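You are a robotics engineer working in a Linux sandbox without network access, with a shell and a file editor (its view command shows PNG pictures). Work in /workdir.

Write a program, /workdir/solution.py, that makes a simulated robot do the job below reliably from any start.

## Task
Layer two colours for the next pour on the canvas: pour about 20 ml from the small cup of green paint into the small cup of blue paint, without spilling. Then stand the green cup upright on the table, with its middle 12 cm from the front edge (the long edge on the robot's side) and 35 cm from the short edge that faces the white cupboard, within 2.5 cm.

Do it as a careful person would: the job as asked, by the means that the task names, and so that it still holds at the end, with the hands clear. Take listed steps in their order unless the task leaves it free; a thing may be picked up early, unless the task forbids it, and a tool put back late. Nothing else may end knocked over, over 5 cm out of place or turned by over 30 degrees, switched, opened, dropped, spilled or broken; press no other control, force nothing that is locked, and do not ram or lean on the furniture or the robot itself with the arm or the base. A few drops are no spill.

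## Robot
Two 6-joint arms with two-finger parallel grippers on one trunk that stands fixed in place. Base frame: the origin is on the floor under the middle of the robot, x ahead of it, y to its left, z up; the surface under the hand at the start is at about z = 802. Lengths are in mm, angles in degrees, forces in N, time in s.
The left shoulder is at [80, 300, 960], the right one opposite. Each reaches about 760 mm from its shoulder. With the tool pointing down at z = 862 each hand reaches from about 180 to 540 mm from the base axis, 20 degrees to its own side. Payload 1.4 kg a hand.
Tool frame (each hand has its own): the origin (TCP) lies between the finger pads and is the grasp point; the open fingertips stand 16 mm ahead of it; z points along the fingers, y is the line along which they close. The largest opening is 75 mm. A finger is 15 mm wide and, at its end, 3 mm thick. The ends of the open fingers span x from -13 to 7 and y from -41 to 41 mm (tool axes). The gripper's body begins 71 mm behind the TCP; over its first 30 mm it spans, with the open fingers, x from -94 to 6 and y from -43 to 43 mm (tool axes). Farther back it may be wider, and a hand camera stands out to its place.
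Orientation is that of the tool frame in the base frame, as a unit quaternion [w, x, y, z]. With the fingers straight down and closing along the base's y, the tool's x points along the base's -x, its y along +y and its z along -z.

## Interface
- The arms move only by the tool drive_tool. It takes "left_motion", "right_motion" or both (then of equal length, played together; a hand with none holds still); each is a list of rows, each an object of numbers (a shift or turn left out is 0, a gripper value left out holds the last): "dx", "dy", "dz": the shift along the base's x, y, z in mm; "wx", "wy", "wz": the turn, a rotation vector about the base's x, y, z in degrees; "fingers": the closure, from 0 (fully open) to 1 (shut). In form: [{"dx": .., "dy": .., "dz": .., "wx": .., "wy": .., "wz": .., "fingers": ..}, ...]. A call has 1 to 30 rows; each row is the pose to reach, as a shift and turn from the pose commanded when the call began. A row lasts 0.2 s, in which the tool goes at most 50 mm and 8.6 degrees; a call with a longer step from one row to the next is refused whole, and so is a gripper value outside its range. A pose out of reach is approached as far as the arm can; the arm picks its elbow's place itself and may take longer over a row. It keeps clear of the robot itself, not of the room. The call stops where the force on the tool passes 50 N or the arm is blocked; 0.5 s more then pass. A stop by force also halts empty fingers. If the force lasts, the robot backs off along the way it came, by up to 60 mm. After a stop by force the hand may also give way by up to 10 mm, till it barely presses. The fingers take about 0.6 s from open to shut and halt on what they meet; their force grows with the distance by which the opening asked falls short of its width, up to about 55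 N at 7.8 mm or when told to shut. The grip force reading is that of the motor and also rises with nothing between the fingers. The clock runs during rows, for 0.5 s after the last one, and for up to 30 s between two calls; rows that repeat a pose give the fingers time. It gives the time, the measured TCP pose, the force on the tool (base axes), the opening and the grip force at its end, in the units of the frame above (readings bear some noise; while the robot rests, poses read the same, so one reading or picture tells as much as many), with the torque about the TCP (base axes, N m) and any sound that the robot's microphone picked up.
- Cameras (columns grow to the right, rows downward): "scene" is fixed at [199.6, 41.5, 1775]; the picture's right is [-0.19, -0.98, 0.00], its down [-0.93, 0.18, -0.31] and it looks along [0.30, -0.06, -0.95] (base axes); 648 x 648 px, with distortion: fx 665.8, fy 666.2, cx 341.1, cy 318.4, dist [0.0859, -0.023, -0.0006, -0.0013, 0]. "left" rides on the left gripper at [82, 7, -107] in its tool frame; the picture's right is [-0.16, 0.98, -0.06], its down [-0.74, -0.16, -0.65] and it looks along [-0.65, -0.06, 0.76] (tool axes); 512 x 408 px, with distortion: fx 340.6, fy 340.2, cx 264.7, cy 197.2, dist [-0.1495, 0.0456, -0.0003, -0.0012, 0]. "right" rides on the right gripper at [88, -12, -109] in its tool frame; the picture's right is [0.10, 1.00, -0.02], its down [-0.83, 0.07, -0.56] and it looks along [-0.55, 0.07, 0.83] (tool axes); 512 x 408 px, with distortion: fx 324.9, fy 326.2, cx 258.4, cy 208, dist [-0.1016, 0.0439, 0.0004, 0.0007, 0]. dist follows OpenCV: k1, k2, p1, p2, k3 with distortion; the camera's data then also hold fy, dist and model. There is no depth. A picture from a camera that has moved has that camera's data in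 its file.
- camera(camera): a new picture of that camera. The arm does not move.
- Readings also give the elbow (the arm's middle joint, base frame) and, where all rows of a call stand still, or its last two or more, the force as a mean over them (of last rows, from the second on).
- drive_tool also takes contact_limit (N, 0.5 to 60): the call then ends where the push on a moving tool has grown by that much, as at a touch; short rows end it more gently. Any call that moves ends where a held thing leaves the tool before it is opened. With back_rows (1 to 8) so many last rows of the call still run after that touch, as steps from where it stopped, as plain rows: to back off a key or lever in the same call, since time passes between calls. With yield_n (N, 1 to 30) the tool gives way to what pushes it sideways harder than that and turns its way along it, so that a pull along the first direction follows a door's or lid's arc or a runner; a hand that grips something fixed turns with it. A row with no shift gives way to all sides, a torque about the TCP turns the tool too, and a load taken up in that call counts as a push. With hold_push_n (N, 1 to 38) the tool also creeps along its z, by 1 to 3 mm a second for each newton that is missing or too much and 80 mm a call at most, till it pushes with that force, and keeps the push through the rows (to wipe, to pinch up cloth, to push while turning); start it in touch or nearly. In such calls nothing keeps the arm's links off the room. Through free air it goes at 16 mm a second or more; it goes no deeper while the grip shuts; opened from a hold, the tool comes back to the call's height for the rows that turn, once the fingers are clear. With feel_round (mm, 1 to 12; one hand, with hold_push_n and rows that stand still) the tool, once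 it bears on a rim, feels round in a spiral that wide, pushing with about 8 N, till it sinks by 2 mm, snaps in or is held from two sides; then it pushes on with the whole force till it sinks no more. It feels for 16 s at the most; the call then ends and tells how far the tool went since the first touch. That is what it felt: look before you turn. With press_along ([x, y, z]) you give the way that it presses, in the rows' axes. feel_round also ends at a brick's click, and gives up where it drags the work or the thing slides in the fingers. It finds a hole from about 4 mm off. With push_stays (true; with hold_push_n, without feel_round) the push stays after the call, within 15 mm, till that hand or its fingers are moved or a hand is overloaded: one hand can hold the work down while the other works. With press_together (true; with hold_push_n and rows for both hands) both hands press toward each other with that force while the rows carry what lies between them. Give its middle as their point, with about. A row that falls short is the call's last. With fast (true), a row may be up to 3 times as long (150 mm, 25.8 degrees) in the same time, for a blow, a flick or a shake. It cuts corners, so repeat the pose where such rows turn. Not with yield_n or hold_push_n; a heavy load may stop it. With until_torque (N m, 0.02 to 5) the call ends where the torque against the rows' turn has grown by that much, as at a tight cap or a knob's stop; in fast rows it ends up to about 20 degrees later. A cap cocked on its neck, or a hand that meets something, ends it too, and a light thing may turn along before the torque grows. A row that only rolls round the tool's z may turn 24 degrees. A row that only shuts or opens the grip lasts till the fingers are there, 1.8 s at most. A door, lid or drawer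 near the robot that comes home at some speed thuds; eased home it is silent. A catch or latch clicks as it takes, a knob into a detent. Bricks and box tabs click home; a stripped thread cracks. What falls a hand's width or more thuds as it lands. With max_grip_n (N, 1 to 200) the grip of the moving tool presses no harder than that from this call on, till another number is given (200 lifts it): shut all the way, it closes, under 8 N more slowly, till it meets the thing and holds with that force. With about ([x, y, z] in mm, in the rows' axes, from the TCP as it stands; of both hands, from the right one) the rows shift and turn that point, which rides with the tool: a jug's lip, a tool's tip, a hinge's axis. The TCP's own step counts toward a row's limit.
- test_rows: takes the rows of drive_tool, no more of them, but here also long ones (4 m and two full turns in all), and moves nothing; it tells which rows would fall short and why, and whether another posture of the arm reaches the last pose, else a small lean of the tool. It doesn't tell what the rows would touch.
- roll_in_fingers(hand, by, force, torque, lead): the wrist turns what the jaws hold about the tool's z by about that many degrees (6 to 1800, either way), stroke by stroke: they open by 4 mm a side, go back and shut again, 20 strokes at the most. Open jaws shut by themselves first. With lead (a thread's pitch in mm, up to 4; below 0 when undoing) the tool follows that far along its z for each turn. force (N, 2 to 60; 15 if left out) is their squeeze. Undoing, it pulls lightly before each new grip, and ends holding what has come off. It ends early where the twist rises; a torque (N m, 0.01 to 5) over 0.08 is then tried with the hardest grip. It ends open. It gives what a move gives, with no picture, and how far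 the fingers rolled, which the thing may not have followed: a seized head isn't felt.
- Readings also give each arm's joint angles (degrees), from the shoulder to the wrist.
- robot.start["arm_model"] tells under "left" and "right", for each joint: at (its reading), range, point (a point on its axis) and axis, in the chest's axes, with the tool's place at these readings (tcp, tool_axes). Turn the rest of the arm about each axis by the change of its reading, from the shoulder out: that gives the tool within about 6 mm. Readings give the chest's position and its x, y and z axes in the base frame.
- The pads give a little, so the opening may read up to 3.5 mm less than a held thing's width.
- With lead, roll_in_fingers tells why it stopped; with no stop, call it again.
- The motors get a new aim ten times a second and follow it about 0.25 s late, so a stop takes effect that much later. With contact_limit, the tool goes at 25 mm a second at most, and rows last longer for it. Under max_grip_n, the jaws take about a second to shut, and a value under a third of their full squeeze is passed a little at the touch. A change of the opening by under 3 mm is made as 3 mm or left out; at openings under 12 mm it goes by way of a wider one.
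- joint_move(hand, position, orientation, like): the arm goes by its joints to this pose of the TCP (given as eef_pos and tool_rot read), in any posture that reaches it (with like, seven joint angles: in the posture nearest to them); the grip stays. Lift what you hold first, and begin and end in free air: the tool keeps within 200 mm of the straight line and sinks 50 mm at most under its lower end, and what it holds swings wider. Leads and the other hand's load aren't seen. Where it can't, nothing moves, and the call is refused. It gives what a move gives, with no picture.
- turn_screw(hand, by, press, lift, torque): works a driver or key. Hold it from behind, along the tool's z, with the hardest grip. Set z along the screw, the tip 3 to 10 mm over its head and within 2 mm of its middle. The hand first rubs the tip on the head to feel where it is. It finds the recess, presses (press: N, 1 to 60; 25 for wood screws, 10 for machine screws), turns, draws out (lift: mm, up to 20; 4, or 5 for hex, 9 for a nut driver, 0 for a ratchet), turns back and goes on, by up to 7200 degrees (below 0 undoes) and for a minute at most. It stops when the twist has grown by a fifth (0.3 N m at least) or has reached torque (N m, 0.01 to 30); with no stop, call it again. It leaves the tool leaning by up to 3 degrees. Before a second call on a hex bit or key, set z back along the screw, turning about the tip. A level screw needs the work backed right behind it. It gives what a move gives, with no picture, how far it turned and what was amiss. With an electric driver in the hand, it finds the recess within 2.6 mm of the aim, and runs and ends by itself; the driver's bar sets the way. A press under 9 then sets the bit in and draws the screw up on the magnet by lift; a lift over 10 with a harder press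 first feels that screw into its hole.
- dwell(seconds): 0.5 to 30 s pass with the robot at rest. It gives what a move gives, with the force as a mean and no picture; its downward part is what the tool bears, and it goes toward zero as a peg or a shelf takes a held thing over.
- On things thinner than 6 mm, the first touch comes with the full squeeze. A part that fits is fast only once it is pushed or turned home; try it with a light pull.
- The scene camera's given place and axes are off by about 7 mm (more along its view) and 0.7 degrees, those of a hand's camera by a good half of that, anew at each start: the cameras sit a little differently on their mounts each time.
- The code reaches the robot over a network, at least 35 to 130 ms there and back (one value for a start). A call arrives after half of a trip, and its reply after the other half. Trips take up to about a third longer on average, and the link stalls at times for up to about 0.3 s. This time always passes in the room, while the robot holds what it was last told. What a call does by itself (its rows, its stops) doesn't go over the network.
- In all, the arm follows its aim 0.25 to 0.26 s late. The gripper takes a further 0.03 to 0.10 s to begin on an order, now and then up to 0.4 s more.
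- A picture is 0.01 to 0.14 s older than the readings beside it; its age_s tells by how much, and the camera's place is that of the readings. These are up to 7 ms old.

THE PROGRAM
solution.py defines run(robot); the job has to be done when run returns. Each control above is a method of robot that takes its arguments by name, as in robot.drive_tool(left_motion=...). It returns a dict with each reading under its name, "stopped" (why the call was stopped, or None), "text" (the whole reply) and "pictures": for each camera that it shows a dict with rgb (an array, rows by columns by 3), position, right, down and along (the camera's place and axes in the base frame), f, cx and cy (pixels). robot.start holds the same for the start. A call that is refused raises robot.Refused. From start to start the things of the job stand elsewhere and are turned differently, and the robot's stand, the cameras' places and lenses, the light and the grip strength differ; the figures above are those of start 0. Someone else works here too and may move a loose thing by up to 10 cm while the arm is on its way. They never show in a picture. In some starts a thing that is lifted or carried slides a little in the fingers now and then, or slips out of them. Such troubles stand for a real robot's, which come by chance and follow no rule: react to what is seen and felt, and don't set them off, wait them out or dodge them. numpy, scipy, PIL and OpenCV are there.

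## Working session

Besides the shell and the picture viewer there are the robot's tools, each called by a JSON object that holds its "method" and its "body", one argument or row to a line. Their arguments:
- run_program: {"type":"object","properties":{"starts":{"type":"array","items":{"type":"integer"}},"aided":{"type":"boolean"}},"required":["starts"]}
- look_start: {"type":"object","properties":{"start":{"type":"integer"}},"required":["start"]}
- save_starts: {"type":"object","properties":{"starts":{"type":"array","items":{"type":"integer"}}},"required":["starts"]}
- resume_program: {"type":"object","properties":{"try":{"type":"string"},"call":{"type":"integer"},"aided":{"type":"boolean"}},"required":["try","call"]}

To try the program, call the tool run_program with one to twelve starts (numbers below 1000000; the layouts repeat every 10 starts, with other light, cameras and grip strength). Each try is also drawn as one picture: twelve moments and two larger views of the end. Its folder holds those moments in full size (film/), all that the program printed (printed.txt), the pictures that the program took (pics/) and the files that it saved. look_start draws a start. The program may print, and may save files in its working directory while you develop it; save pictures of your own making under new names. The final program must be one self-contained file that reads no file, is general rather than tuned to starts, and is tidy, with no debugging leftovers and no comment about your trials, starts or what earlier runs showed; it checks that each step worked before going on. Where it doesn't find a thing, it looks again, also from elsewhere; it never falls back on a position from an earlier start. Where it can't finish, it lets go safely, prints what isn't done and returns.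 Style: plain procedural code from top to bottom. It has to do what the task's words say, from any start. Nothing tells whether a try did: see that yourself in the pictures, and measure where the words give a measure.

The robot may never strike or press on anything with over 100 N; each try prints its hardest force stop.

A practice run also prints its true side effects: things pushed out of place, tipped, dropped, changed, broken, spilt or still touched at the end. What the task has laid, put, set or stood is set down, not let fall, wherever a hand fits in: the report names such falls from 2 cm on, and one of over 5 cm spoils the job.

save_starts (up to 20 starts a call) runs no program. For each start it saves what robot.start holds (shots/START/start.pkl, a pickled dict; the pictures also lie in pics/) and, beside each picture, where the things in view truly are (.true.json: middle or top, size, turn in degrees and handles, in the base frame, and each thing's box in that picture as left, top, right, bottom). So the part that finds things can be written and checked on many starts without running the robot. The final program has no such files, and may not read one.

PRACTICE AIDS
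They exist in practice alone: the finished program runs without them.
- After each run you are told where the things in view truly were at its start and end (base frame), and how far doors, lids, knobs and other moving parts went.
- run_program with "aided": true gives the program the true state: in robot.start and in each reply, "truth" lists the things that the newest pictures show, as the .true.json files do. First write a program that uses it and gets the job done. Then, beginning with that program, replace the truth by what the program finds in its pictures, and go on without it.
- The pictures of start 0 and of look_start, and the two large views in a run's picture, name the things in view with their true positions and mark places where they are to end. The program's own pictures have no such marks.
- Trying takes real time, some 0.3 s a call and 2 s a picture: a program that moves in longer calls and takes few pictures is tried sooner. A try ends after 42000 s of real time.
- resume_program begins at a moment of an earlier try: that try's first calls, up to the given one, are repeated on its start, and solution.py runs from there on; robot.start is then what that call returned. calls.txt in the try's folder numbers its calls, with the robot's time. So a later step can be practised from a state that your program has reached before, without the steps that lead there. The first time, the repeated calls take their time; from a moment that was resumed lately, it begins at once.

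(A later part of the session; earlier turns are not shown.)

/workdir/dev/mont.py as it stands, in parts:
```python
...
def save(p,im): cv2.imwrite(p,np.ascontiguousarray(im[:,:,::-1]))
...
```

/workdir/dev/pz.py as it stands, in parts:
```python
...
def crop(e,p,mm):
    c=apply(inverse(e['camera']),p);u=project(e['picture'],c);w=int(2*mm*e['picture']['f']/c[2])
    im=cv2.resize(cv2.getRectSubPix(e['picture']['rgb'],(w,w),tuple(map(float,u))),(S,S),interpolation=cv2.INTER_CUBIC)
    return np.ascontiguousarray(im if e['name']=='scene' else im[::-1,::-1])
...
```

```bash
cd /workdir && sed -n 900,1239p solution.py
```

```text
        if to_pour and grip["depth"] >= POURING_DEPTH and plan_pour(state, grip) is None:
            unfit.append(kind)
        else:
            best, least = grip, cost
    if best is None:
        raise Setback("neither hand reaches the green cup")
    return best


def lift_needed(state, cup):
    """How high the held cup has to be carried to a frame on the table, for its own sake and the camera's."""
    grip, start = state["grip"], under_held_cup(state)
    count = 3 + int(np.linalg.norm(gap_between(start, cup)[0]) / 25)
    way = [between(start, cup, share) for share in np.linspace(0, 1, count)]
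    return CLEARANCE - min(headroom(state, [step[:3, 3] for step in way], RIM_RADIUS + 15),
                           *[camera_room(state, grip["hand"], holding(grip, step)) for step in way])


def plan_free_place(state, reach):
    """A free place on the table for the held cup, close by and well within a reach of either arm."""
    hand = state["grip"]["hand"]
    here = under_held_cup(state)[:3, 3]
    best, least = here, np.inf
    for place in (here + [x, y, 0] for x, y in product(range(-160, 161, 20), repeat=2)):
        spare = reach - min(np.linalg.norm(from_base(state, arm, place)) for arm in SIDES)
        if (spare > 0 and apply(inverse(state["front"]), place)[0] < -2 * RIM_RADIUS
                and 350 < np.linalg.norm(from_base(state, hand, place)) <= np.linalg.norm(from_base(state, hand, here))):
            cost = (np.linalg.norm(place - here) / 10 + max(50 - spare, 0) / 5
                    + lift_needed(state, facings(state, hand, place)[0])
                    - 3 * headroom(state, [place], RIM_RADIUS + 12) - headroom(state, [place], RIM_RADIUS + 45) / 4)
            if cost < least:
                best, least = place, cost
    return best


# ---------------------------------------------------------------- handling the green cup

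def pinched(state, hand):
    return 1.2 < state["now"][hand + "_finger_gap"] < 16.0


def held_depth(grip):
    """How far below the held cup's rim the fingertips were last seen to be."""
    return CUP_HEIGHT - apply(inverse(grip["cup"]), FINGERTIP)[2]


def check_hold(state, least=0.45):
    """See that the fingers hold the cup by a least share of the pinch's depth, how it sits and how high its paint stands."""
    grip = state["grip"]
    picture, camera, free = look(state, grip["hand"])
    mount = state["mounts"][grip["hand"]]
    fit = find_cup_near(picture, "green", np.ones_like(free), inverse(mount) @ grip["cup"], (8, 5), 10, 0.35)
    if not fit or not pinched(state, grip["hand"]):
        raise Setback("the green cup is not in the fingers as it should be")
    grip["cup"] = mount @ fit["cup"]
    if held_depth(grip) < least * grip["depth"]:
        raise Setback("the green cup hangs too low in the fingers")
    if fit["share"] > 0.75 and lean_of(camera @ fit["cup"]) < 12:
        state["levels"] += paint_level(picture, fit["cup"], (camera @ fit["cup"])[2, :3])


def aim_pinch(state, grip):
    """The tool's frame for a planned pinch, corrected by a new look at the green cup."""
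    seen = sight(state, grip["hand"]).get("green")
    if seen is None or np.linalg.norm(seen - grip["place"]) > STRADDLE / 2:
        raise Setback("the green cup is not where it was")
    tool = frame(seen - grip["place"]) @ grip["tool"]
    if solve_joints(state, grip["hand"], tool)[1] > 3:
        raise Setback("the planned pinch is out of reach")
    if camera_room(state, grip["hand"], tool, margin=5) < -CAMERA_RADIUS:
        raise Setback("there is no room for the hand behind the green cup")
    return tool


def take_green(state, to_pour):
    """Pinch the green cup's wall and lift it a little."""
    find_cups(state)
    grip = plan_grip(state, to_pour)
    hand, heading = grip["hand"], heading_of(grip["tool"][:3, 1]) - 90
    set_gap(state, hand, OPENING)
    hover = viewpoint(state, hand, grip["place"], heading, grip["pitch"] + 8, 215)
    move(state, hand, frame(UP * 50) @ hover)
    move(state, hand, hover, pace=0.5)
    tool = aim_pinch(state, grip)
    set_gap(state, hand, STRADDLE)
    move(state, hand, frame(UP * (grip["depth"] + 10)) @ tool, pace=0.4, within=10)
    for _ in range(2):
        tool = aim_pinch(state, grip)
        if np.linalg.norm(gap_between(true_tool(state, hand), tool)[0]) > 4:
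            move(state, hand, tool, pace=0.15, within=3.5)
    state["grip"] = grip
    set_gap(state, hand, 0)
    check_hold(state, least=0.65)
    move(state, hand, frame(rot([0, 0, heading]) @ [-8, 0, 18]) @ true_tool(state, hand), pace=0.15, within=7)
    check_hold(state)


def carry(state, cup):
    """Carry the held cup to just above a frame on the table, no higher than the things on the way demand."""
    grip = state["grip"]
    lift = frame(UP * lift_needed(state, cup))
    move(state, grip["hand"], lift @ holding(grip, under_held_cup(state)), pace=0.3, within=7)
    move(state, grip["hand"], lift @ holding(grip, cup), pace=0.4, within=7)
    return lift @ cup


def lower(state, cup):
    """Lower the held cup to a frame till the table bears it."""
    hand, tool = state["grip"]["hand"], holding(state["grip"], cup @ frame([-SETTLING, 0, 0]))
    move(state, hand, frame(UP * 12) @ tool, pace=0.25, within=3)
    for depth in (5, 10, 15):
        move(state, hand, frame(-UP * depth) @ tool, pace=0.1)
        if true_tool(state, hand)[2, 3] > tool[2, 3] - depth + 3:
            break
    relax(state, hand)


def let_go(state):
    """Open the fingers and lift the hand off the green cup."""
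    hand = state["grip"]["hand"]
    state["cups"]["green"] = under_held_cup(state)[:3, 3]
    set_gap(state, hand, STRADDLE)
    state["grip"] = None
    rise(state, hand)


def put_down(state, place):
    cup = plan_stand(state, state["grip"], place)
    if cup is None:
        raise Setback("the arm does not reach the place for the green cup")
    carry(state, cup)
    check_hold(state, least=0)
    lower(state, cup)
    let_go(state)


# ---------------------------------------------------------------- the steps of the job

def get_ready(state):
    """Find the table's height and the cups, and calibrate both arms on them."""
    _, camera, _ = view = look(state, "scene")
    fits = [find_cup_anywhere(*view, colour, TABLE_NOMINAL, (12, 0.3)) for colour in HUES]
    heights = [apply(camera, 1.01 * fit["cup"][:3, 3])[2] for fit in fits if fit]  # blur makes an outline look larger
    state["table"] = np.mean([TABLE_NOMINAL, *heights, *heights])
    for hand in SIDES:
        calibrate_mount(state, hand)
    find_cups(state)
    for hand, side in SIDES.items():
        view_cup(state, hand, "green", 380, -12 * side)
        view_cup(state, hand, "green", 260, 12 * side)
        view_cup(state, hand, "blue", 250)
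        park(state, hand)
        if len(state["sightings"][hand]) < 2:
            raise Setback(f"the {hand} camera did not see the cups")


def measure_goal(state):
    """Find the table's front edge and its short edge, and from them the green cup's place."""
    find_cups(state)
    ends = find_edge(look(state, "scene"), frame([310, 0, state["table"]], rot([0, 0, 180])), 150, (-400, 400), 14)
    if ends is None:
        raise Setback("the table's front edge was not seen")
    along = unit(ends[1] - ends[0])
    state["front"] = frame(ends[0] - along * ends[0, 1] / along[1], np.c_[np.cross(along, UP), along, UP])
    set_gap(state, "right", 10)
    found = []
    for place, heading, pitch in EDGE_VIEWS:
        move(state, "right", frame(place + UP * state["table"], tool_axes(heading, pitch)))
        sight(state, "right")
        found += sight_short_edge(state, "right")
        groups = [[other for other in found if abs(other["offset"] - edge["offset"]) < 14] for edge in found]
        agreeing = max(groups, key=len, default=[])
        if len(agreeing) >= 3:
            break
    if len(agreeing) < 2:
        raise Setback("the table's short edge was not seen")
    state["edges"]["right"] = agreeing
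    calibrate_arm(state, "right")
    short = short_edge_offsets(state, "right")
    state["goal"] = apply(state["front"], [-FROM_FRONT_EDGE, np.median(short) - FROM_SHORT_EDGE, 0])


def volume_left(state):
    """The green paint's volume, from several looks at its level."""
    grip = state["grip"]
    for _ in range(5):
        if len(state["levels"]) >= 3 and np.sort(np.abs(state["levels"] - np.median(state["levels"])))[2] < 1.0:
            break
        move(state, grip["hand"], frame(UP * 8) @ true_tool(state, grip["hand"]), pace=0.2)
        check_hold(state)
    if not state["levels"]:
        raise Setback("the green paint's level could not be seen")
    return volume_at(np.median(state["levels"]))


def tilt_keeping(volume):
    return brentq(lambda tilt: volume_kept(tilt) - np.clip(volume, volume_kept(85), volume_kept(20)), 19, 86)


def confirm_blue(state, blue):
    """The blue cup's frame after a last look, from the other hand if the pouring one cannot see it."""
    hand = state["grip"]["hand"]
    seen = sight(state, hand).get("blue")
    if seen is None:
        other = next(name for name in SIDES if name != hand)
        if view_cup(state, other, "blue", 400, pitches=(58, 65, 72)) is not None or "blue" in overview(state)[1]:
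            seen = state["cups"]["blue"]
        park(state, other)
    if seen is None or np.linalg.norm(seen - blue[:3, 3]) > 18:
        raise Setback("the blue cup is not where it was")
    return frame(seen, blue[:3, :3])


def tip_out(state, blue, upright, volume, keep):
    """Tip the held cup over the blue one till it keeps a volume, let it drip off there and bring it back."""
    grip = state["grip"]
    hand, side = grip["hand"], grip["side"]
    ready, tilt = tilt_keeping(volume) - 12, tilt_keeping(keep)
    move(state, hand, holding(grip, tipped(blue, side, ready, 50)), pace=0.3)
    try:
        move(state, hand, holding(grip, tipped(blue, side, ready, 6)), pace=0.3, within=5)
        check_hold(state)
        blue = confirm_blue(state, blue)
        move(state, hand, holding(grip, tipped(blue, side, ready + 6)), pace=0.3, within=5)
        state["levels"] = []
        move(state, hand, holding(grip, tipped(blue, side, tilt)), pace=0.2, within=5)
        wait(state, 6)
    finally:
        move(state, hand, holding(grip, tipped(blue, side, ready - 5)), pace=0.6)
        wait(state, 6)
        move(state, hand, holding(grip, tipped(blue, side, 0)), pace=0.3)
        wait(state, 3)
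        move(state, hand, holding(grip, tipped(blue, side, 0, 62)), pace=0.3)
    check_hold(state)
    move(state, hand, holding(grip, upright), pace=0.3, within=7)
    check_hold(state)


def pour(state):
    """Pour the green paint onto the blue, gauging it by the level that is left."""
    take_green(state, to_pour=True)
    if min(state["grip"]["depth"], held_depth(state["grip"])) < POURING_DEPTH:
        put_down(state, plan_free_place(state, 690))  # nearer to the arm, the cup can be pinched deeper
        take_green(state, to_pour=True)
    overview(state)
    blue = plan_pour(state, state["grip"])
    if blue is None:
        raise Setback("the arm does not reach the blue cup")
    upright = carry(state, beside(blue, state["grip"]["side"]))
    check_hold(state, least=0.6)
    volume = volume_left(state)
    keep = wanted = state.setdefault("full", volume) - POUR_VOLUME
    for _ in range(4):
        if volume < wanted + 3:
            break
        tip_out(state, blue, upright, volume, keep)
        volume = volume_left(state)
        keep -= min(volume - wanted, 6)
    if volume >= wanted + 4:
        raise Setback("too little paint has run out")
    print(f"Poured about {state['full'] - volume:.0f} ml.")


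def miss_of_goal(state):
    """How far from its place the green cup is seen to stand, with the arms parked."""
    find_cups(state)
    return np.linalg.norm(state["cups"]["green"] - state["goal"])


def stand_at_goal(state):
    """Stand the green cup at its place, and see that it is there."""
    if not state["grip"] and miss_of_goal(state) > NEAR_ENOUGH:
        take_green(state, to_pour=False)
    if state["grip"]:
        hand = state["grip"]["hand"]
        put_down(state, state["goal"])
        view_cup(state, hand, "green", 240)
    miss = miss_of_goal(state)
    if miss > NEAR_ENOUGH:
        raise Setback(f"the green cup stands {miss:.0f} mm from its place")
    print(f"The green cup stands {miss:.0f} mm from its place.")


def spilt_area(state):
    """Square millimetres of table round the blue cup that have turned green since the first look."""
    before = cv2.dilate(state["stains"][0].astype(np.uint8), np.ones((5, 5), np.uint8)) > 0
    near = np.linalg.norm(MAP_POINTS[..., :2] - state["cups"]["blue"][:2], axis=-1) < 4 * RIM_RADIUS
    return MAP_STEP ** 2 * np.sum(state["stains"][-1] & ~before & near)


def let_go_safely(state):
    """Stand a held cup on the nearest free place, or else straight down, and draw the hands back."""
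    for straight_down in (False, True, True):
        try:
            grip = state["grip"]
            if grip and pinched(state, grip["hand"]) and held_cup(state)[2, 3] > state["table"] + 8:
                if straight_down:
                    lower(state, under_held_cup(state))
                else:
                    put_down(state, plan_free_place(state, 800))
            if state["grip"]:
                let_go(state)
            for hand in SIDES:
                park(state, hand)
            return
        except Setback as trouble:
            print(f"Setback: {trouble}.")


def attempt(state, step):
    """Try a step several times, letting go safely after each setback. Tells whether it worked."""
    for _ in range(ATTEMPTS):
        try:
            step(state)
            return True
        except Setback as trouble:
            print(f"Setback: {trouble}.")
            let_go_safely(state)
    return False


def run(robot):
    start = robot.start
    state = {"robot": robot, "start": start, "now": start, "table": TABLE_NOMINAL, "cups": {}, "levels": [], "stains": [],
             "grip": None, "errors": {}, "sightings": {}, "edges": {}, "aims": {}, "leads": {}, "mounts": {}}
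    for hand in SIDES:
        w, x, y, z = start[hand + "_tool_rot"]
        tool = frame(start[hand + "_eef_pos"], Rotation.from_quat([x, y, z, w]).as_matrix())
        state["mounts"][hand] = inverse(tool) @ camera_frame(start["pictures"][hand])
        state["errors"][hand], state["aims"][hand], state["leads"][hand] = np.zeros(9), joints(state, hand), np.zeros(6)
        state["sightings"][hand], state["edges"][hand] = [], []

    if not attempt(state, get_ready) or not attempt(state, measure_goal):
        print("Not done: no paint is poured and the green cup is not at its place.")
    elif not attempt(state, pour):
        print("Not done: the pour is not finished and the green cup is not at its place.")
    elif not attempt(state, stand_at_goal):
        print("Not done: the paint is poured, but the green cup is not at its place.")
    elif spilt_area(state) > PUDDLE_AREA:
        print("Not done as asked: there is green paint on the table beside the blue cup.")
```

```bash
cd /workdir && ls runs/032_start52341 runs/032_start52341/pics | head -150; cut -c1-170 runs/032_start52341/calls.txt | head -150; ls dev src
```

```text
runs/032_start52341:
calls.txt
film
film.png
pics
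printed.txt
solution.py

runs/032_start52341/pics:
000_left.json
000_left.png
000_right.json
000_right.png
000_scene.json
000_scene.png
001_scene.json
001_scene.png
004_left.json
004_left.png
007_right.json
007_right.png
011_scene.json
011_scene.png
013_scene.json
013_scene.png
014_left.json
014_left.png
016_scene.json
016_scene.png
017_left.json
017_left.png
020_scene.json
020_scene.png
021_left.json
021_left.png
025_scene.json
025_scene.png
026_right.json
026_right.png
028_scene.json
028_scene.png
029_right.json
029_right.png
031_scene.json
031_scene.png
032_right.json
032_right.png
035_scene.json
035_scene.png
036_scene.json
036_scene.png
040_scene.json
040_scene.png
041_right.json
041_right.png
042_right.json
042_right.png
044_scene.json
044_scene.png
045_right.json
045_right.png
046_right.json
046_right.png
048_scene.json
048_scene.png
049_right.json
049_right.png
050_right.json
050_right.png
052_scene.json
052_scene.png
057_scene.json
057_scene.png
058_left.json
058_left.png
063_scene.json
063_scene.png
064_left.json
064_left.png
068_scene.json
068_scene.png
073_scene.json
073_scene.png
074_left.json
074_left.png
079_scene.json
079_scene.png
080_left.json
080_left.png
082_scene.json
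082_scene.png
083_left.json
083_left.png
085_left.json
085_left.png
090_left.json
090_left.png
098_scene.json
098_scene.png
103_scene.json
103_scene.png
104_left.json
104_left.png
107_scene.json
107_scene.png
108_left.json
108_left.png
110_scene.json
110_scene.png
111_left.json
111_left.png
113_left.json
113_left.png
118_left.json
118_left.png
119_scene.json
119_scene.png
124_scene.json
124_scene.png
128_scene.json
128_scene.png
129_left.json
129_left.png
132_scene.json
132_scene.png
133_left.json
133_left.png
135_scene.json
135_scene.png
136_left.json
136_left.png
140_left.json
140_left.png
144_left.json
144_left.png
145_scene.json
145_scene.png
149_scene.json
149_scene.png
153_scene.json
153_scene.png
154_left.json
154_left.png
157_scene.json
157_scene.png
158_left.json
158_left.png
160_scene.json
160_scene.png
161_left.json
1 0.1 s camera
2 5.3 s drive_tool
3 5.4 s camera
4 10.5 s drive_tool
5 10.5 s camera
6 14.6 s drive_tool
7 18.7 s drive_tool
8 18.7 s camera
9 22.8 s drive_tool
10 22.8 s camera
11 23.1 s camera
12 25.8 s drive_tool
13 25.9 s camera
14 26.0 s camera
15 27.6 s drive_tool
16 30.6 s drive_tool
17 30.6 s camera
18 30.8 s camera
19 33.8 s drive_tool
20 37.9 s drive_tool
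21 37.9 s camera
22 38.1 s camera
23 41.1 s drive_tool
24 41.1 s camera
25 41.3 s camera
26 44.6 s drive_tool
27 44.7 s camera
28 44.8 s camera
29 49.8 s drive_tool
30 49.9 s camera
31 50.1 s camera
32 54.9 s drive_tool
33 56.9 s drive_tool
34 57.0 s camera
35 57.2 s camera
36 57.4 s camera
37 59.7 s drive_tool
38 59.7 s camera
39 59.9 s camera
40 60.2 s camera
41 62.0 s drive_tool
42 62.1 s camera
43 62.3 s camera
44 62.4 s camera
45 64.7 s drive_tool
46 64.7 s camera
47 67.6 s drive_tool
48 72.2 s drive_tool
49 74.3 s drive_tool
50 74.3 s camera
51 74.4 s camera
52 77.1 s drive_tool
53 80.2 s drive_tool
54 81.8 s drive_tool
55 81.8 s camera
56 81.9 s camera
57 84.3 s drive_tool
58 89.4 s drive_tool
59 89.5 s camera
60 92.8 s drive_tool
61 97.5 s drive_tool
62 99.3 s drive_tool
63 99.3 s camera
64 99.5 s camera
65 102.3 s drive_tool
66 105.2 s drive_tool
67 106.8 s drive_tool
68 106.8 s camera
69 107.0 s camera
70 109.5 s drive_tool
71 109.6 s camera
72 109.7 s camera
73 112.8 s drive_tool
74 112.9 s camera
75 114.9 s drive_tool
76 116.5 s drive_tool
77 118.1 s drive_tool
78 118.2 s camera
79 121.3 s drive_tool
80 124.3 s drive_tool
81 125.8 s drive_tool
82 127.7 s drive_tool
83 132.5 s drive_tool
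84 132.6 s camera
85 135.2 s drive_tool
86 139.7 s drive_tool
87 141.7 s drive_tool
88 141.8 s camera
89 141.8 s camera
90 144.7 s drive_tool
91 147.6 s drive_tool
92 147.6 s camera
93 147.7 s camera
94 150.6 s drive_tool
95 150.7 s camera
96 150.8 s camera
97 153.9 s drive_tool
98 154.0 s camera
99 156.1 s drive_tool
100 157.7 s drive_tool
101 159.3 s drive_tool
102 159.4 s camera
103 159.7 s camera
104 162.4 s drive_tool
105 163.8 s drive_tool
106 168.7 s drive_tool
107 168.7 s camera
108 171.2 s drive_tool
109 175.7 s drive_tool
110 177.5 s drive_tool
111 177.6 s camera
112 177.7 s camera
113 180.4 s drive_tool
114 183.4 s drive_tool
115 183.4 s camera
116 183.5 s camera
117 186.3 s drive_tool
118 186.4 s camera
119 186.5 s camera
120 188.0 s drive_tool
121 189.6 s drive_tool
122 192.6 s drive_tool
123 192.7 s camera
124 194.9 s drive_tool
125 196.5 s drive_tool
126 196.5 s camera
127 196.7 s camera
128 198.9 s drive_tool
129 200.5 s drive_tool
130 205.4 s drive_tool
131 205.4 s camera
132 207.9 s drive_tool
133 212.1 s drive_tool
134 213.9 s drive_tool
135 214.0 s camera
136 214.1 s camera
137 217.0 s drive_tool
138 219.8 s drive_tool
139 219.9 s camera
140 220.0 s camera
141 222.7 s drive_tool
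142 222.8 s camera
143 222.9 s camera
144 225.8 s drive_tool
145 225.9 s camera
146 228.1 s drive_tool
147 229.7 s drive_tool
148 229.7 s camera
149 229.9 s camera
150 232.0 s drive_tool
dev:
b.sh
cam0.py
crop.py
dbg.py
ds.py
e1.py
e2.py
e3.py
e4.py
e5.py
e6.py
ed.py
endv.py
ev.py
final.sh
goals.json
goals.py
grips.sh
lag.py
lag2.py
lag3.py
lev0.py
lib0.py
mont.py
obs.pkl
pz.py
sh.py
shape.py
solution_run025.py
solution_run026.py
solution_run029.py
solution_run032.py
src_old
stale.py
sum.py
t1.py
t10.py
t11.py
t12.py
t13.py
t2.py
t3.py
t4.py
t5.py
t6.py
t7.py
t8.py
t9.py
tab.py
v.py
vl.py
x1.py
x2.py
x3.py
x4.py
x5.py
x6.py
x7.py

src:
a_head.py
b_geom.py
c_cup.py
d_table.py
e_arm.py
f_look.py
g_task.py
```

```bash
cd /workdir && cat dev/mont.py; cat dev/b.sh dev/final.sh; ls runs/032_start52341/pics/*_left.png | tr '\n' ' ' | sed 's#runs/032_start52341/pics/##g'; python3 - <<'E'
from PIL import Image, ImageDraw
names=['080','083','085','090','108','111','113','118','133','136','140','144','158','161']
import glob
allp=sorted(glob.glob('runs/032_start52341/pics/*_left.png'))
sel=[p for p in allp if int(p.split('/')[-1][:3])>=80][:24]
W,H=400,319
im=Image.new('RGB',(W*5,H*5))
for i,p in enumerate(sel):
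    t=Image.open(p).resize((W,H)); ImageDraw.Draw(t).text((4,4),p.split('/')[-1],fill=(255,255,0))
    im.paste(t,(i%5*W,i//5*H))
im.save('v/slip.png')
E
```

```text
import pickle,cv2,numpy as np,sys
def load(s): return pickle.load(open(f'/workdir/shots/{s}/start.pkl','rb'))
def grid(ims,n):
    h=max(i.shape[0] for i in ims);w=max(i.shape[1] for i in ims)
    ims=[np.pad(i,((0,h-i.shape[0]),(0,w-i.shape[1]),(0,0))) for i in ims]
    while len(ims)%n: ims.append(np.zeros_like(ims[0]))
    return np.vstack([np.hstack(ims[i:i+n]) for i in range(0,len(ims),n)])
def save(p,im): cv2.imwrite(p,np.ascontiguousarray(im[:,:,::-1]))
if __name__=='__main__':
    for k,ss in enumerate([range(0,6),range(6,12)]):
        ims=[]
        for s in ss:
            im=load(s)['pictures']['scene']['rgb'].copy()
            cv2.putText(im,str(s),(10,640),0,1,(255,255,0),2);ims.append(im)
        save(f'v/m{k}.png',grid(ims,3))
cd /workdir && cat src/[a-z]_*.py dev/dbg.py > solution.py && python3 -m py_compile solution.py
cd /workdir && cat src/[a-z]_*.py | grep -v '^ *note(' > solution.py && python3 -m py_compile solution.py && wc solution.py
000_left.png 004_left.png 014_left.png 017_left.png 021_left.png 058_left.png 064_left.png 074_left.png 080_left.png 083_left.png 085_left.png 090_left.png 104_left.png 108_left.png 111_left.png 113_left.png 118_left.png 129_left.png 133_left.png 136_left.png 140_left.png 144_left.png 154_left.png 158_left.png 161_left.png 163_left.png 166_left.png 171_left.png 175_left.png 177_left.png 188_left.png 190_left.png 192_left.png 198_left.png 207_left.png 
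```

View /workdir/v/slip.png

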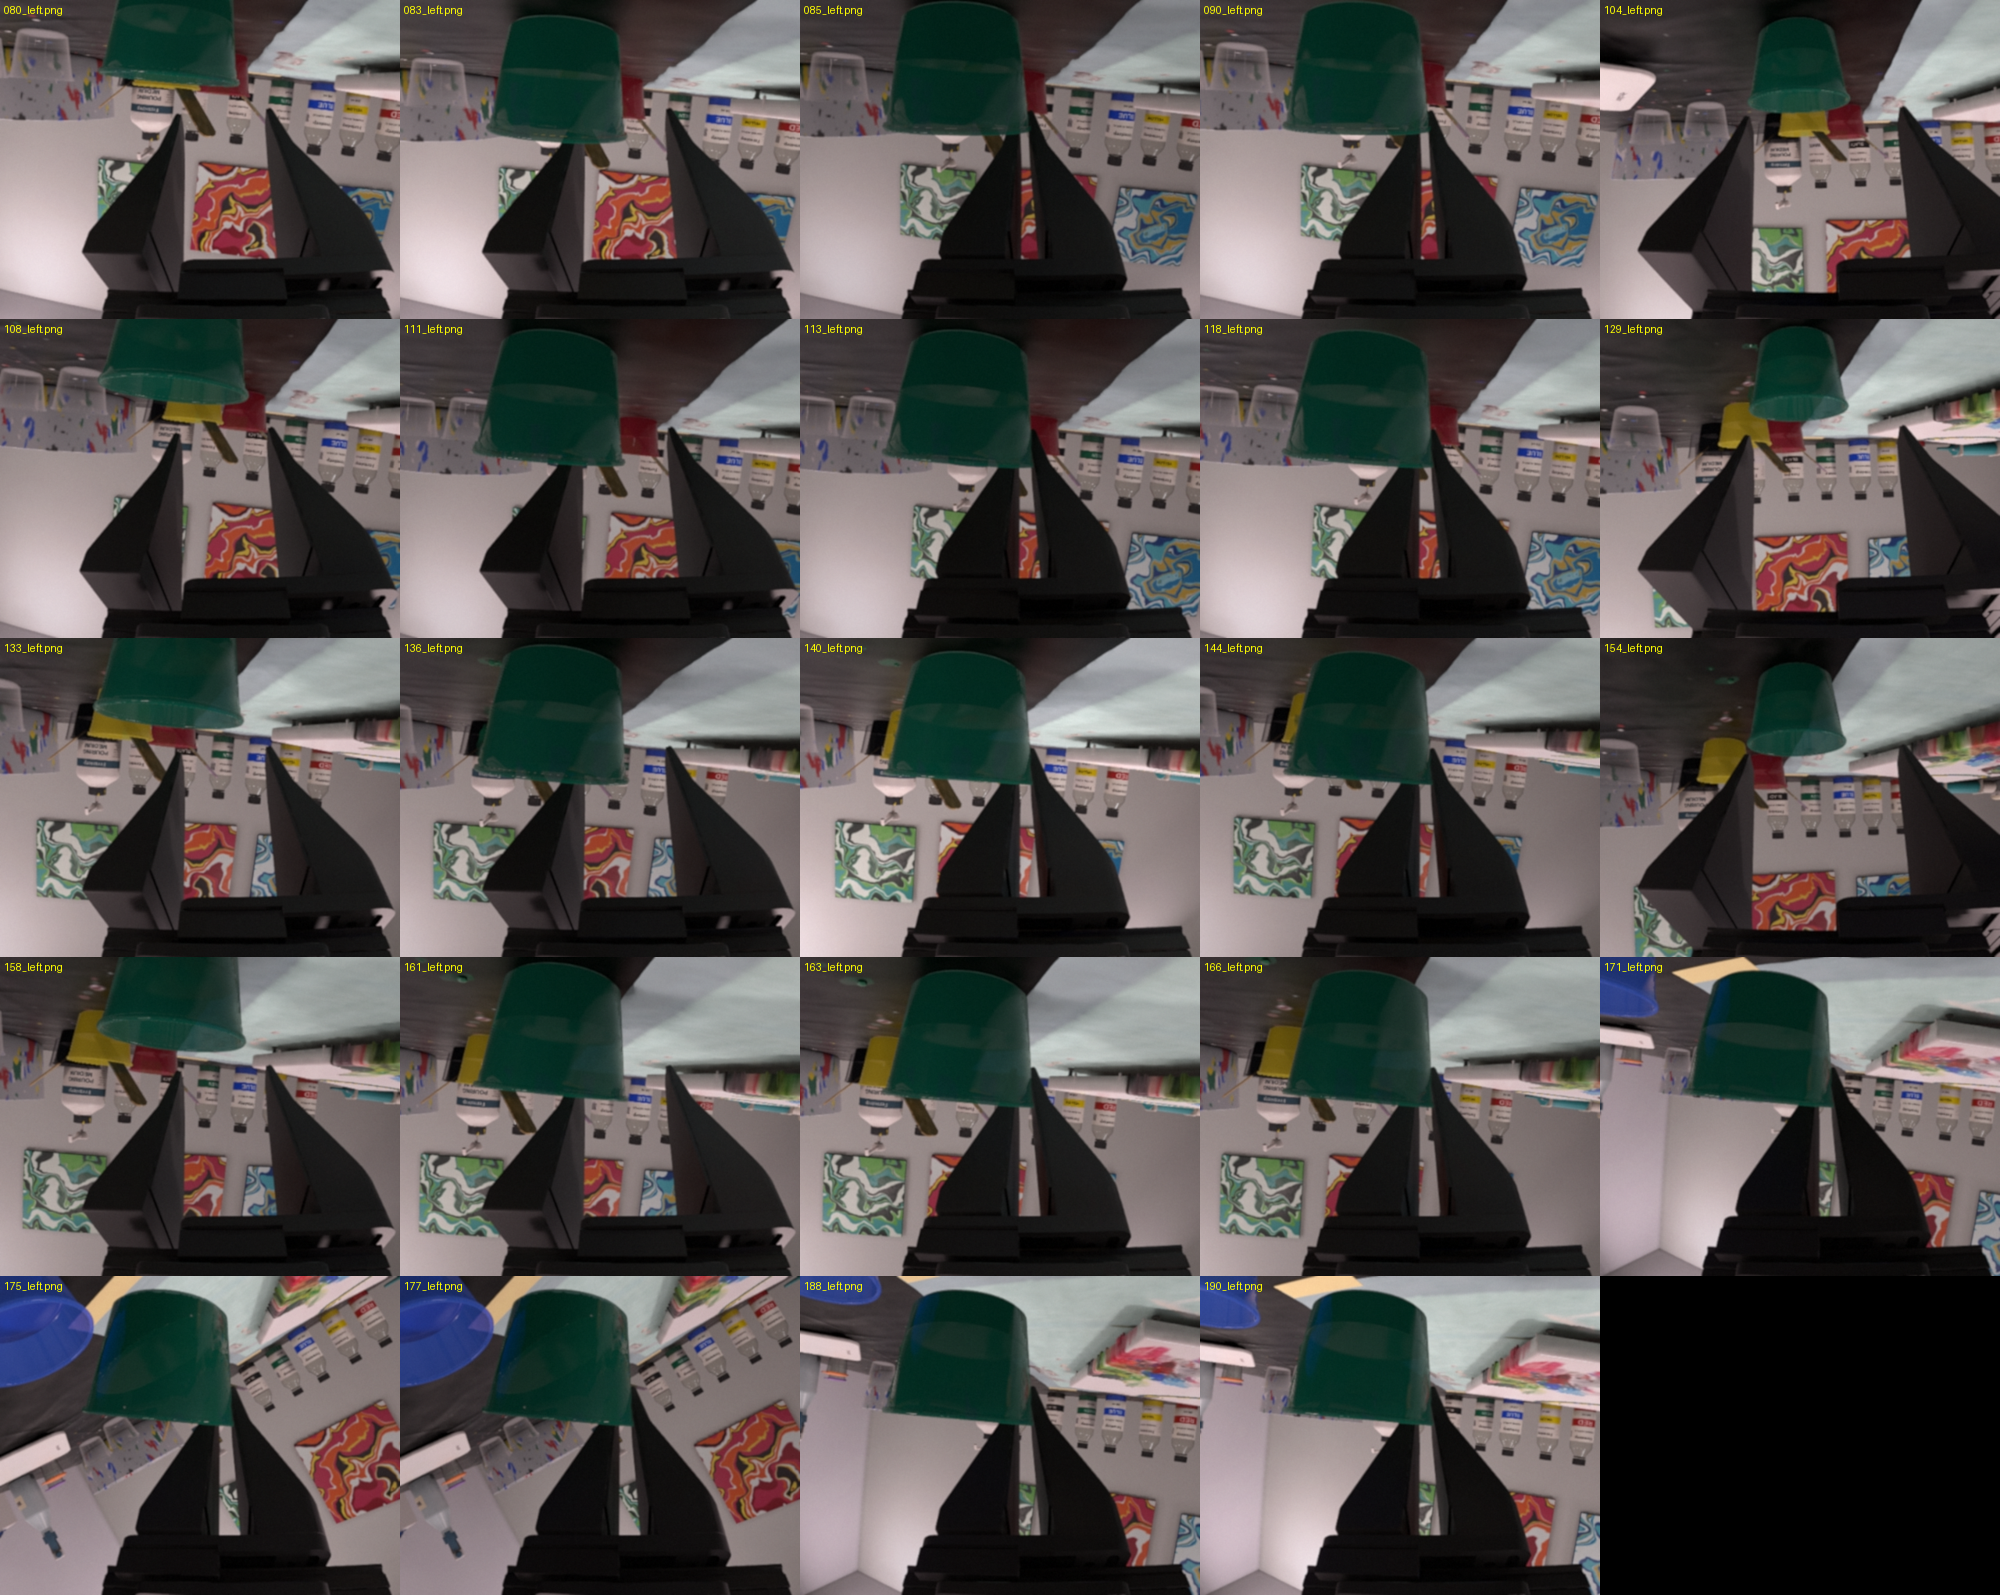

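View /workdir/runs/032_start52341/film.png

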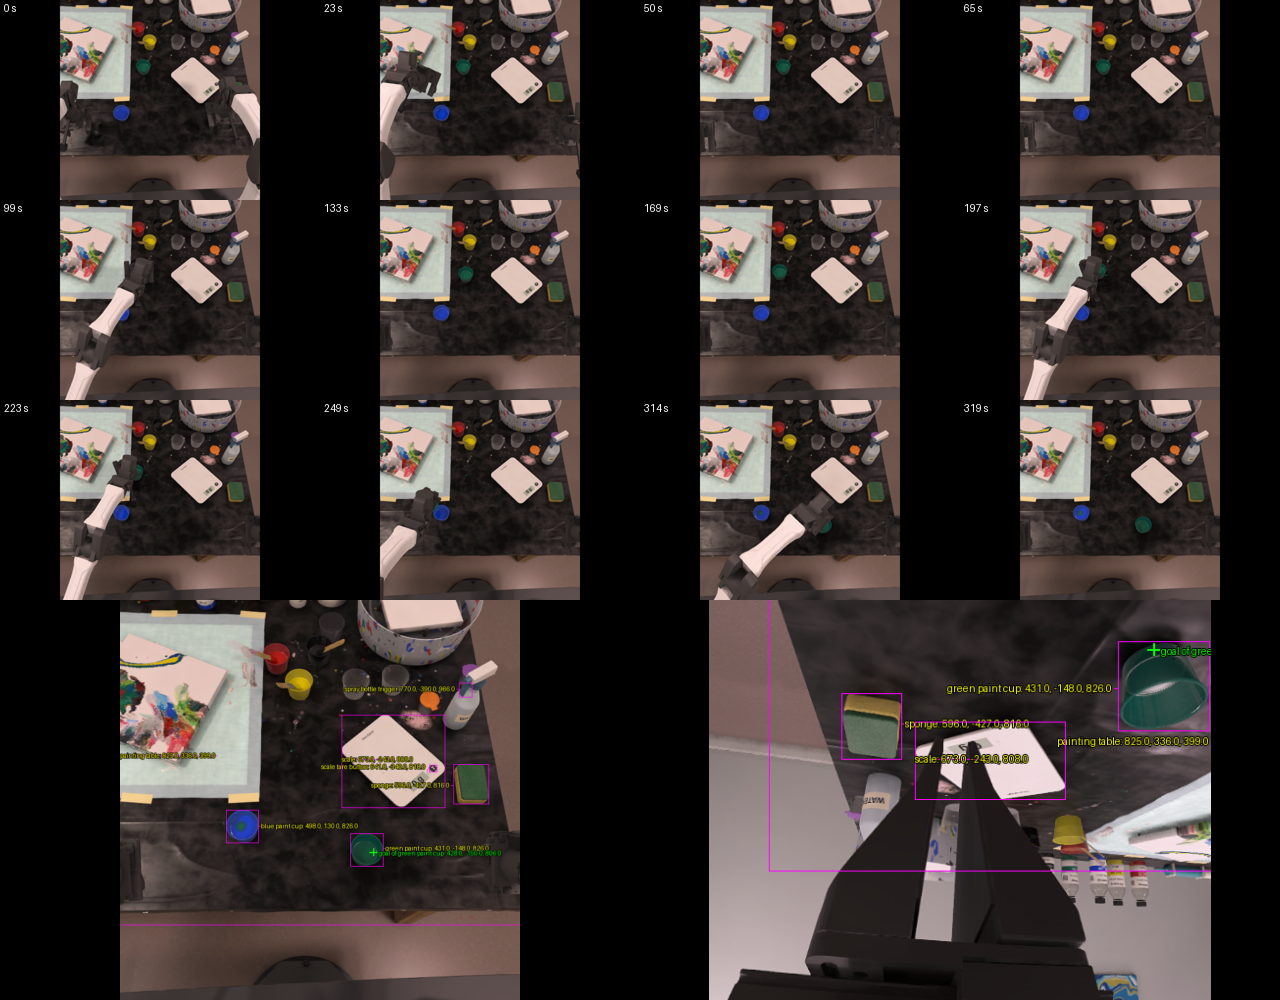

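```bash
cd /workdir && cat dev/dbg.py; cat runs/032_start52341/pics/118_left.json; echo; python3 - <<'E'
from PIL import Image, ImageDraw
import numpy as np, glob
d='runs/032_start52341/pics/'
last=sorted(glob.glob(d+'*_scene.png'))[-1].split('/')[-1][:3]
names=['068','098','124','149',last]
im=Image.new('RGB',(400*5,400+320))
for i,n in enumerate(names):
    a=np.array(Image.open(d+n+'_scene.png').convert('RGB')).astype(float)
    if i==0: Image.fromarray(a.astype('uint8')).save('v/s0.png')
    a=(255*(a/255)**0.7).astype('uint8')
    t=Image.fromarray(a).crop((230,150,380,300)).resize((400,400),Image.BICUBIC); ImageDraw.Draw(t).text((4,4),n,fill=(255,255,0))
    im.paste(t,(i*400,0))
for i,n in enumerate(['074','104','129','154','166']):
    a=np.array(Image.open(d+n+'_left.png').convert('RGB')).astype(float)
    a=(255*(a/255)**0.7).astype('uint8')
    t=Image.fromarray(a).crop((20,0,270,200)).resize((400,320),Image.BICUBIC); ImageDraw.Draw(t).text((4,4),n,fill=(255,255,0))
    im.paste(t,(i*400,400))
im.save('v/drops.png')
E
```

```text
import pickle
np.set_printoptions(precision=1, suppress=True, linewidth=200)
LOG = []; MOVES = []; KEEP = {}
def note(*a, level=0, state=None):
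    if state: KEEP["state"] = state
    open("out.txt", "a").write(f"{level}|" + " ".join(f"{x:.2f}" if isinstance(x, (float, np.floating)) else str(x) for x in a if x is not None) + "\n")
_look = look
def look(state, name):
    r = _look(state, name)
    import sys
    p = dict(r[0]); p["rgb"] = cv2.imencode(".png", p["rgb"])[1]
    LOG.append(dict(name=name, by=sys._getframe(1).f_code.co_name, picture=p, camera=r[1], free=cv2.imencode(".png", r[2].astype(np.uint8))[1], now={k: v for k, v in state["now"].items() if k != "pictures"},
                    mounts=dict(state["mounts"]), errors=dict(state["errors"]), cups=dict(state.get("cups", {})), grip=state["grip"] and dict(state["grip"]), table=state["table"], front=state.get("front")))
    return r
_drive = drive
def drive(state, hand, rows, **o):
    try: _drive(state, hand, rows, **o)
    finally:
        MOVES.append((hand, rows, o, {k: v for k, v in state["now"].items() if k not in ("pictures", "text")}))
        for k in state["now"]:
            if "sound" in k or "hear" in k: note("SOUND", state["now"]["t"], state["now"][k])
def tr(state, n="green paint cup"):
    t = [x for x in state["now"].get("truth", []) if x["name"] == n]
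    return ("TRUE", t[0]["centre"], t[0].get("tilt"), t[0].get("foot_top_z")) if t else None
_run = run
def run(robot):
    try:
        _run(robot)
        st = KEEP["state"]; note("DEVBLUE", len(LOG))
        if not st["grip"]:
            set_gap(st, "left", 75)
            for sw in (0, 25): view_cup(st, "left", "blue", 250, sw)
            park(st, "left")
    finally:
        note("END", KEEP["state"]["now"]["t"], len(LOG), len(MOVES))
        pickle.dump((LOG, {k: v for k, v in robot.start.items() if k != "pictures"}, MOVES, {k: v for k, v in KEEP["state"].items() if k not in ("robot", "start", "now")}), open("log.pkl", "wb"))
{"position": [565.6, 52.4, 874.3], "right": [0.2038, 0.9726, -0.1116], "down": [-0.1721, 0.1478, 0.9739], "along": [0.9638, -0.1793, 0.1975], "f": 359.4, "cx": 246.3, "cy": 197.2, "fy": 360.7, "dist": [-0.1335, 0.0346, 0.002, 0.0007, 0], "model": "radial", "age_s": 0.021}
```

View /workdir/v/drops.png

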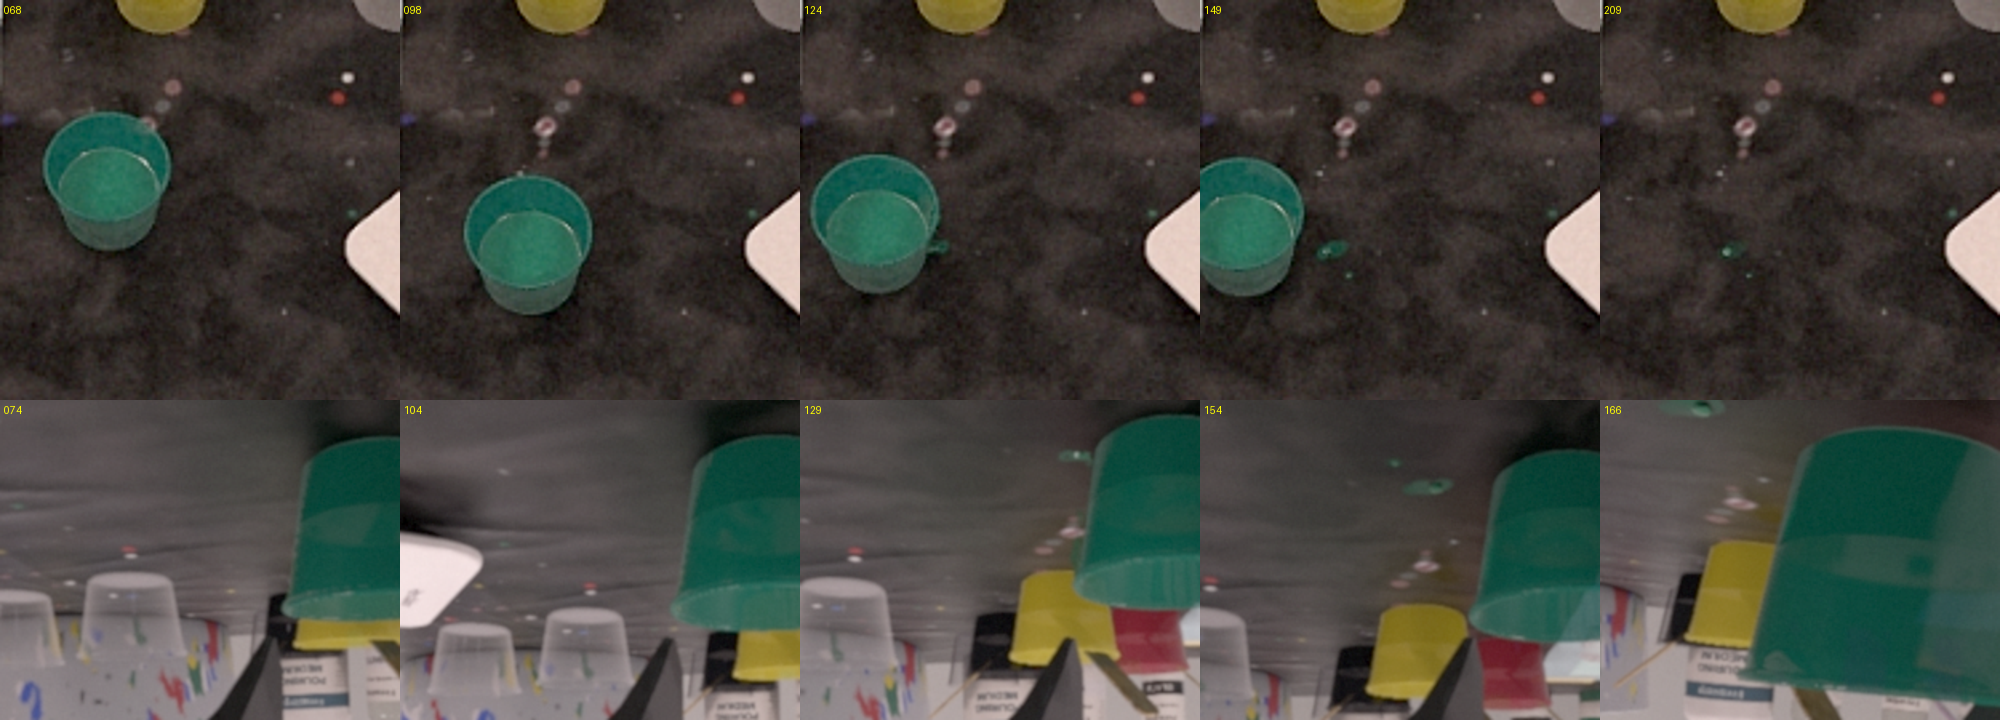

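```bash
cd /workdir && grep -c "left the tool" runs/*/printed.txt | grep -v ':0'; grep -h "Setback" runs/02[5-9]*/printed.txt runs/03*/printed.txt | sed 's/[0-9]\+/N/g' | sort | uniq -c; grep -n "note(" src/*.py | cut -c1-220; cat dev/grips.sh; sh dev/b.sh
```

```text
runs/012_start1/printed.txt:1
runs/018_start18/printed.txt:1
runs/032_start52341/printed.txt:3
      3 Setback: stopped in row N (left hand): the held thing left the tool; the commanded pose is now the measured one.
      5 Setback: the green cup hangs too low in the fingers.
      2 Setback: the green cup stands N mm from its place.
      1 Setback: the planned pinch is out of reach.
      7 Setback: there is no room for the hand behind the green cup.
src/c_cup.py:199:    note("    level", heights[rows[row]], scores.max(), scores[np.abs(rows - rows[row]) > 16].max(), level=1)
src/e_arm.py:112:        note("      nudge", shift, turn, level=2)
src/f_look.py:64:        note("mount", hand, pitch, solution.x, solution.cost)
src/f_look.py:123:    note("  overview", len(LOG) - 1, {c: state["cups"][c] for c in seen}, level=1)
src/f_look.py:141:        note("  sight", hand, len(LOG) - 1, colour, *([foot_of(camera @ fit["cup"]) - foot, np.degrees((camera @ fit["cup"])[:2, 2]), fit["share"], fit["whole"]] if fit else ["-"]), level=1)
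src/f_look.py:150:                note("  MOVED by hand view", colour, state["cups"][colour])
src/f_look.py:155:    note("  errors", hand, state["errors"][hand], level=1)
src/f_look.py:204:    note("  edge", len(LOG) - 1, None if ends is None else apply(inverse(state["front"]), ends)[:, :2].ravel(), level=1)
src/g_task.py:102:    note("plan", *[best[k] for k in ("hand", "side", "pitch", "depth")], "cost", least, "room", camera_room(state, best["hand"], best["tool"]), solve_joints(state, best["hand"], best["tool"])[0])
src/g_task.py:149:    note("  hold", len(LOG) - 1, state["now"][grip["hand"] + "_finger_gap"], *([*gap_between(np.eye(4), inverse(grip["cup"]) @ mount @ fit["cup"]), fit["share"], "at", (camera @ fit["cup"])[:3, 3], lean
src/g_task.py:164:    note("  aim", seen - grip["place"], level=1)
src/g_task.py:189:    note("  down", *gap_between(tool, true_tool(state, hand)), joints(state, hand)[2], tr(state), level=1)
src/g_task.py:201:    note("carry", lift[2, 3], "to", cup[:3, 3])
src/g_task.py:213:        note("  lower", depth, gap_between(tool, true_tool(state, hand))[0], state["now"][hand + "_ft_force"], level=1)
src/g_task.py:217:    note("  rest", gap_between(tool, true_tool(state, hand))[0], tr(state), level=1)
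src/g_task.py:282:    note("short", short, state["errors"]["right"])
src/g_task.py:284:    note("goal", state["goal"])
src/g_task.py:297:    note("levels", np.array(state["levels"]), volume_at(np.median(state["levels"])))
src/g_task.py:333:        note("tipped", look(state, hand) and len(LOG) - 1, "asked", tilt, "got", lean_of(held_cup(state)), "keep", keep, tr(state))
src/g_task.py:337:        note("drained", look(state, hand) and len(LOG) - 1)
src/g_task.py:340:        note("drained", look(state, hand) and len(LOG) - 1)
src/g_task.py:367:        note("POURED", state["full"] - volume)
src/g_task.py:376:    note("PLACED", state["cups"]["green"] - state["goal"])
src/g_task.py:417:            note("SETBACK (safe)", trouble)
src/g_task.py:425:            note("STEP", step.__name__, state["now"]["t"], state=state)
src/g_task.py:429:            note("SETBACK", trouble)
for d in /workdir/runs/$1_start*; do echo == $d; grep -v '^2|' $d/out.txt | sed -n '/STEP pour/,$p' | grep -E 'SETBACK|plan|aim|down|hold|sight.*green \[' | awk '/plan/{n=0} /hold/{n++; if(n>1) next} {print}' | sed 's/^.|//; s/ at \[.*TRUE.,/ /; s/.TRUE.,//' | cut -c1-110; done
```

{"method": "run_program", "body": {
  "starts": [52341],
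  "aided": true
}}

```text
start 52341: the program ran to its end; ended at 251 s after 150 calls; force stops 0; side effects: none; picture: runs/033_start52341/film.png
truly, at the start (base frame, mm): green paint cup middle [742.0, 23.0, 826.0], turned -107.0 degrees; blue paint cup middle [498.0, 130.0, 826.0], turned 157.0 degrees; painting table middle [825.0, 336.0, 399.0], turned -92.0 degrees; sponge middle [596.0, -427.0, 816.0]; scale tare button middle [641.0, -340.0, 818.0], slid to -0.0 (shut 0.0, open 2.0); scale middle [673.0, -243.0, 808.0], turned -51.0 degrees; spray bottle trigger middle [770.0, -390.0, 966.0], turned to -0.0 degrees (shut 0.0, open 20.0); water spray bottle middle [785.0, -415.0, 904.0], turned -59.0 degrees; orange pot lid middle [829.0, -354.0, 841.0], turned to -0.0 degrees (shut 0.0, open 130.0); orange-lidded pot middle [830.0, -353.0, 819.0], turned -74.0 degrees
truly, at the end (base frame, mm): green paint cup middle [431.0, -154.0, 826.0], turned -145.0 degrees; blue paint cup middle [498.0, 130.0, 826.0], turned 157.0 degrees; painting table middle [825.0, 336.0, 399.0], turned -92.0 degrees; sponge middle [596.0, -427.0, 816.0]; scale tare button middle [641.0, -340.0, 818.0], slid to -0.0 (shut 0.0, open 2.0); scale middle [673.0, -243.0, 808.0], turned -51.0 degrees; spray bottle trigger middle [770.0, -390.0, 966.0], turned to -0.0 degrees (shut 0.0, open 20.0)
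truly, parts that move: scale tare button slides from 0 (shut) to 2 (open) mm: -0 at the start, -0 to -0 on the way, -0 at the end; spray bottle trigger turns from 0 (shut) to 20 (open) degrees: -0 at the start, -0 to -0 on the way, -0 at the end; orange pot lid turns from 0 (shut) to 130 (open) degrees: -0 at the start, -0 to -0 on the way, -0 at the end
Setback: the planned pinch is out of reach.
Poured about 19 ml.
The green cup stands 5 mm from its place.
```

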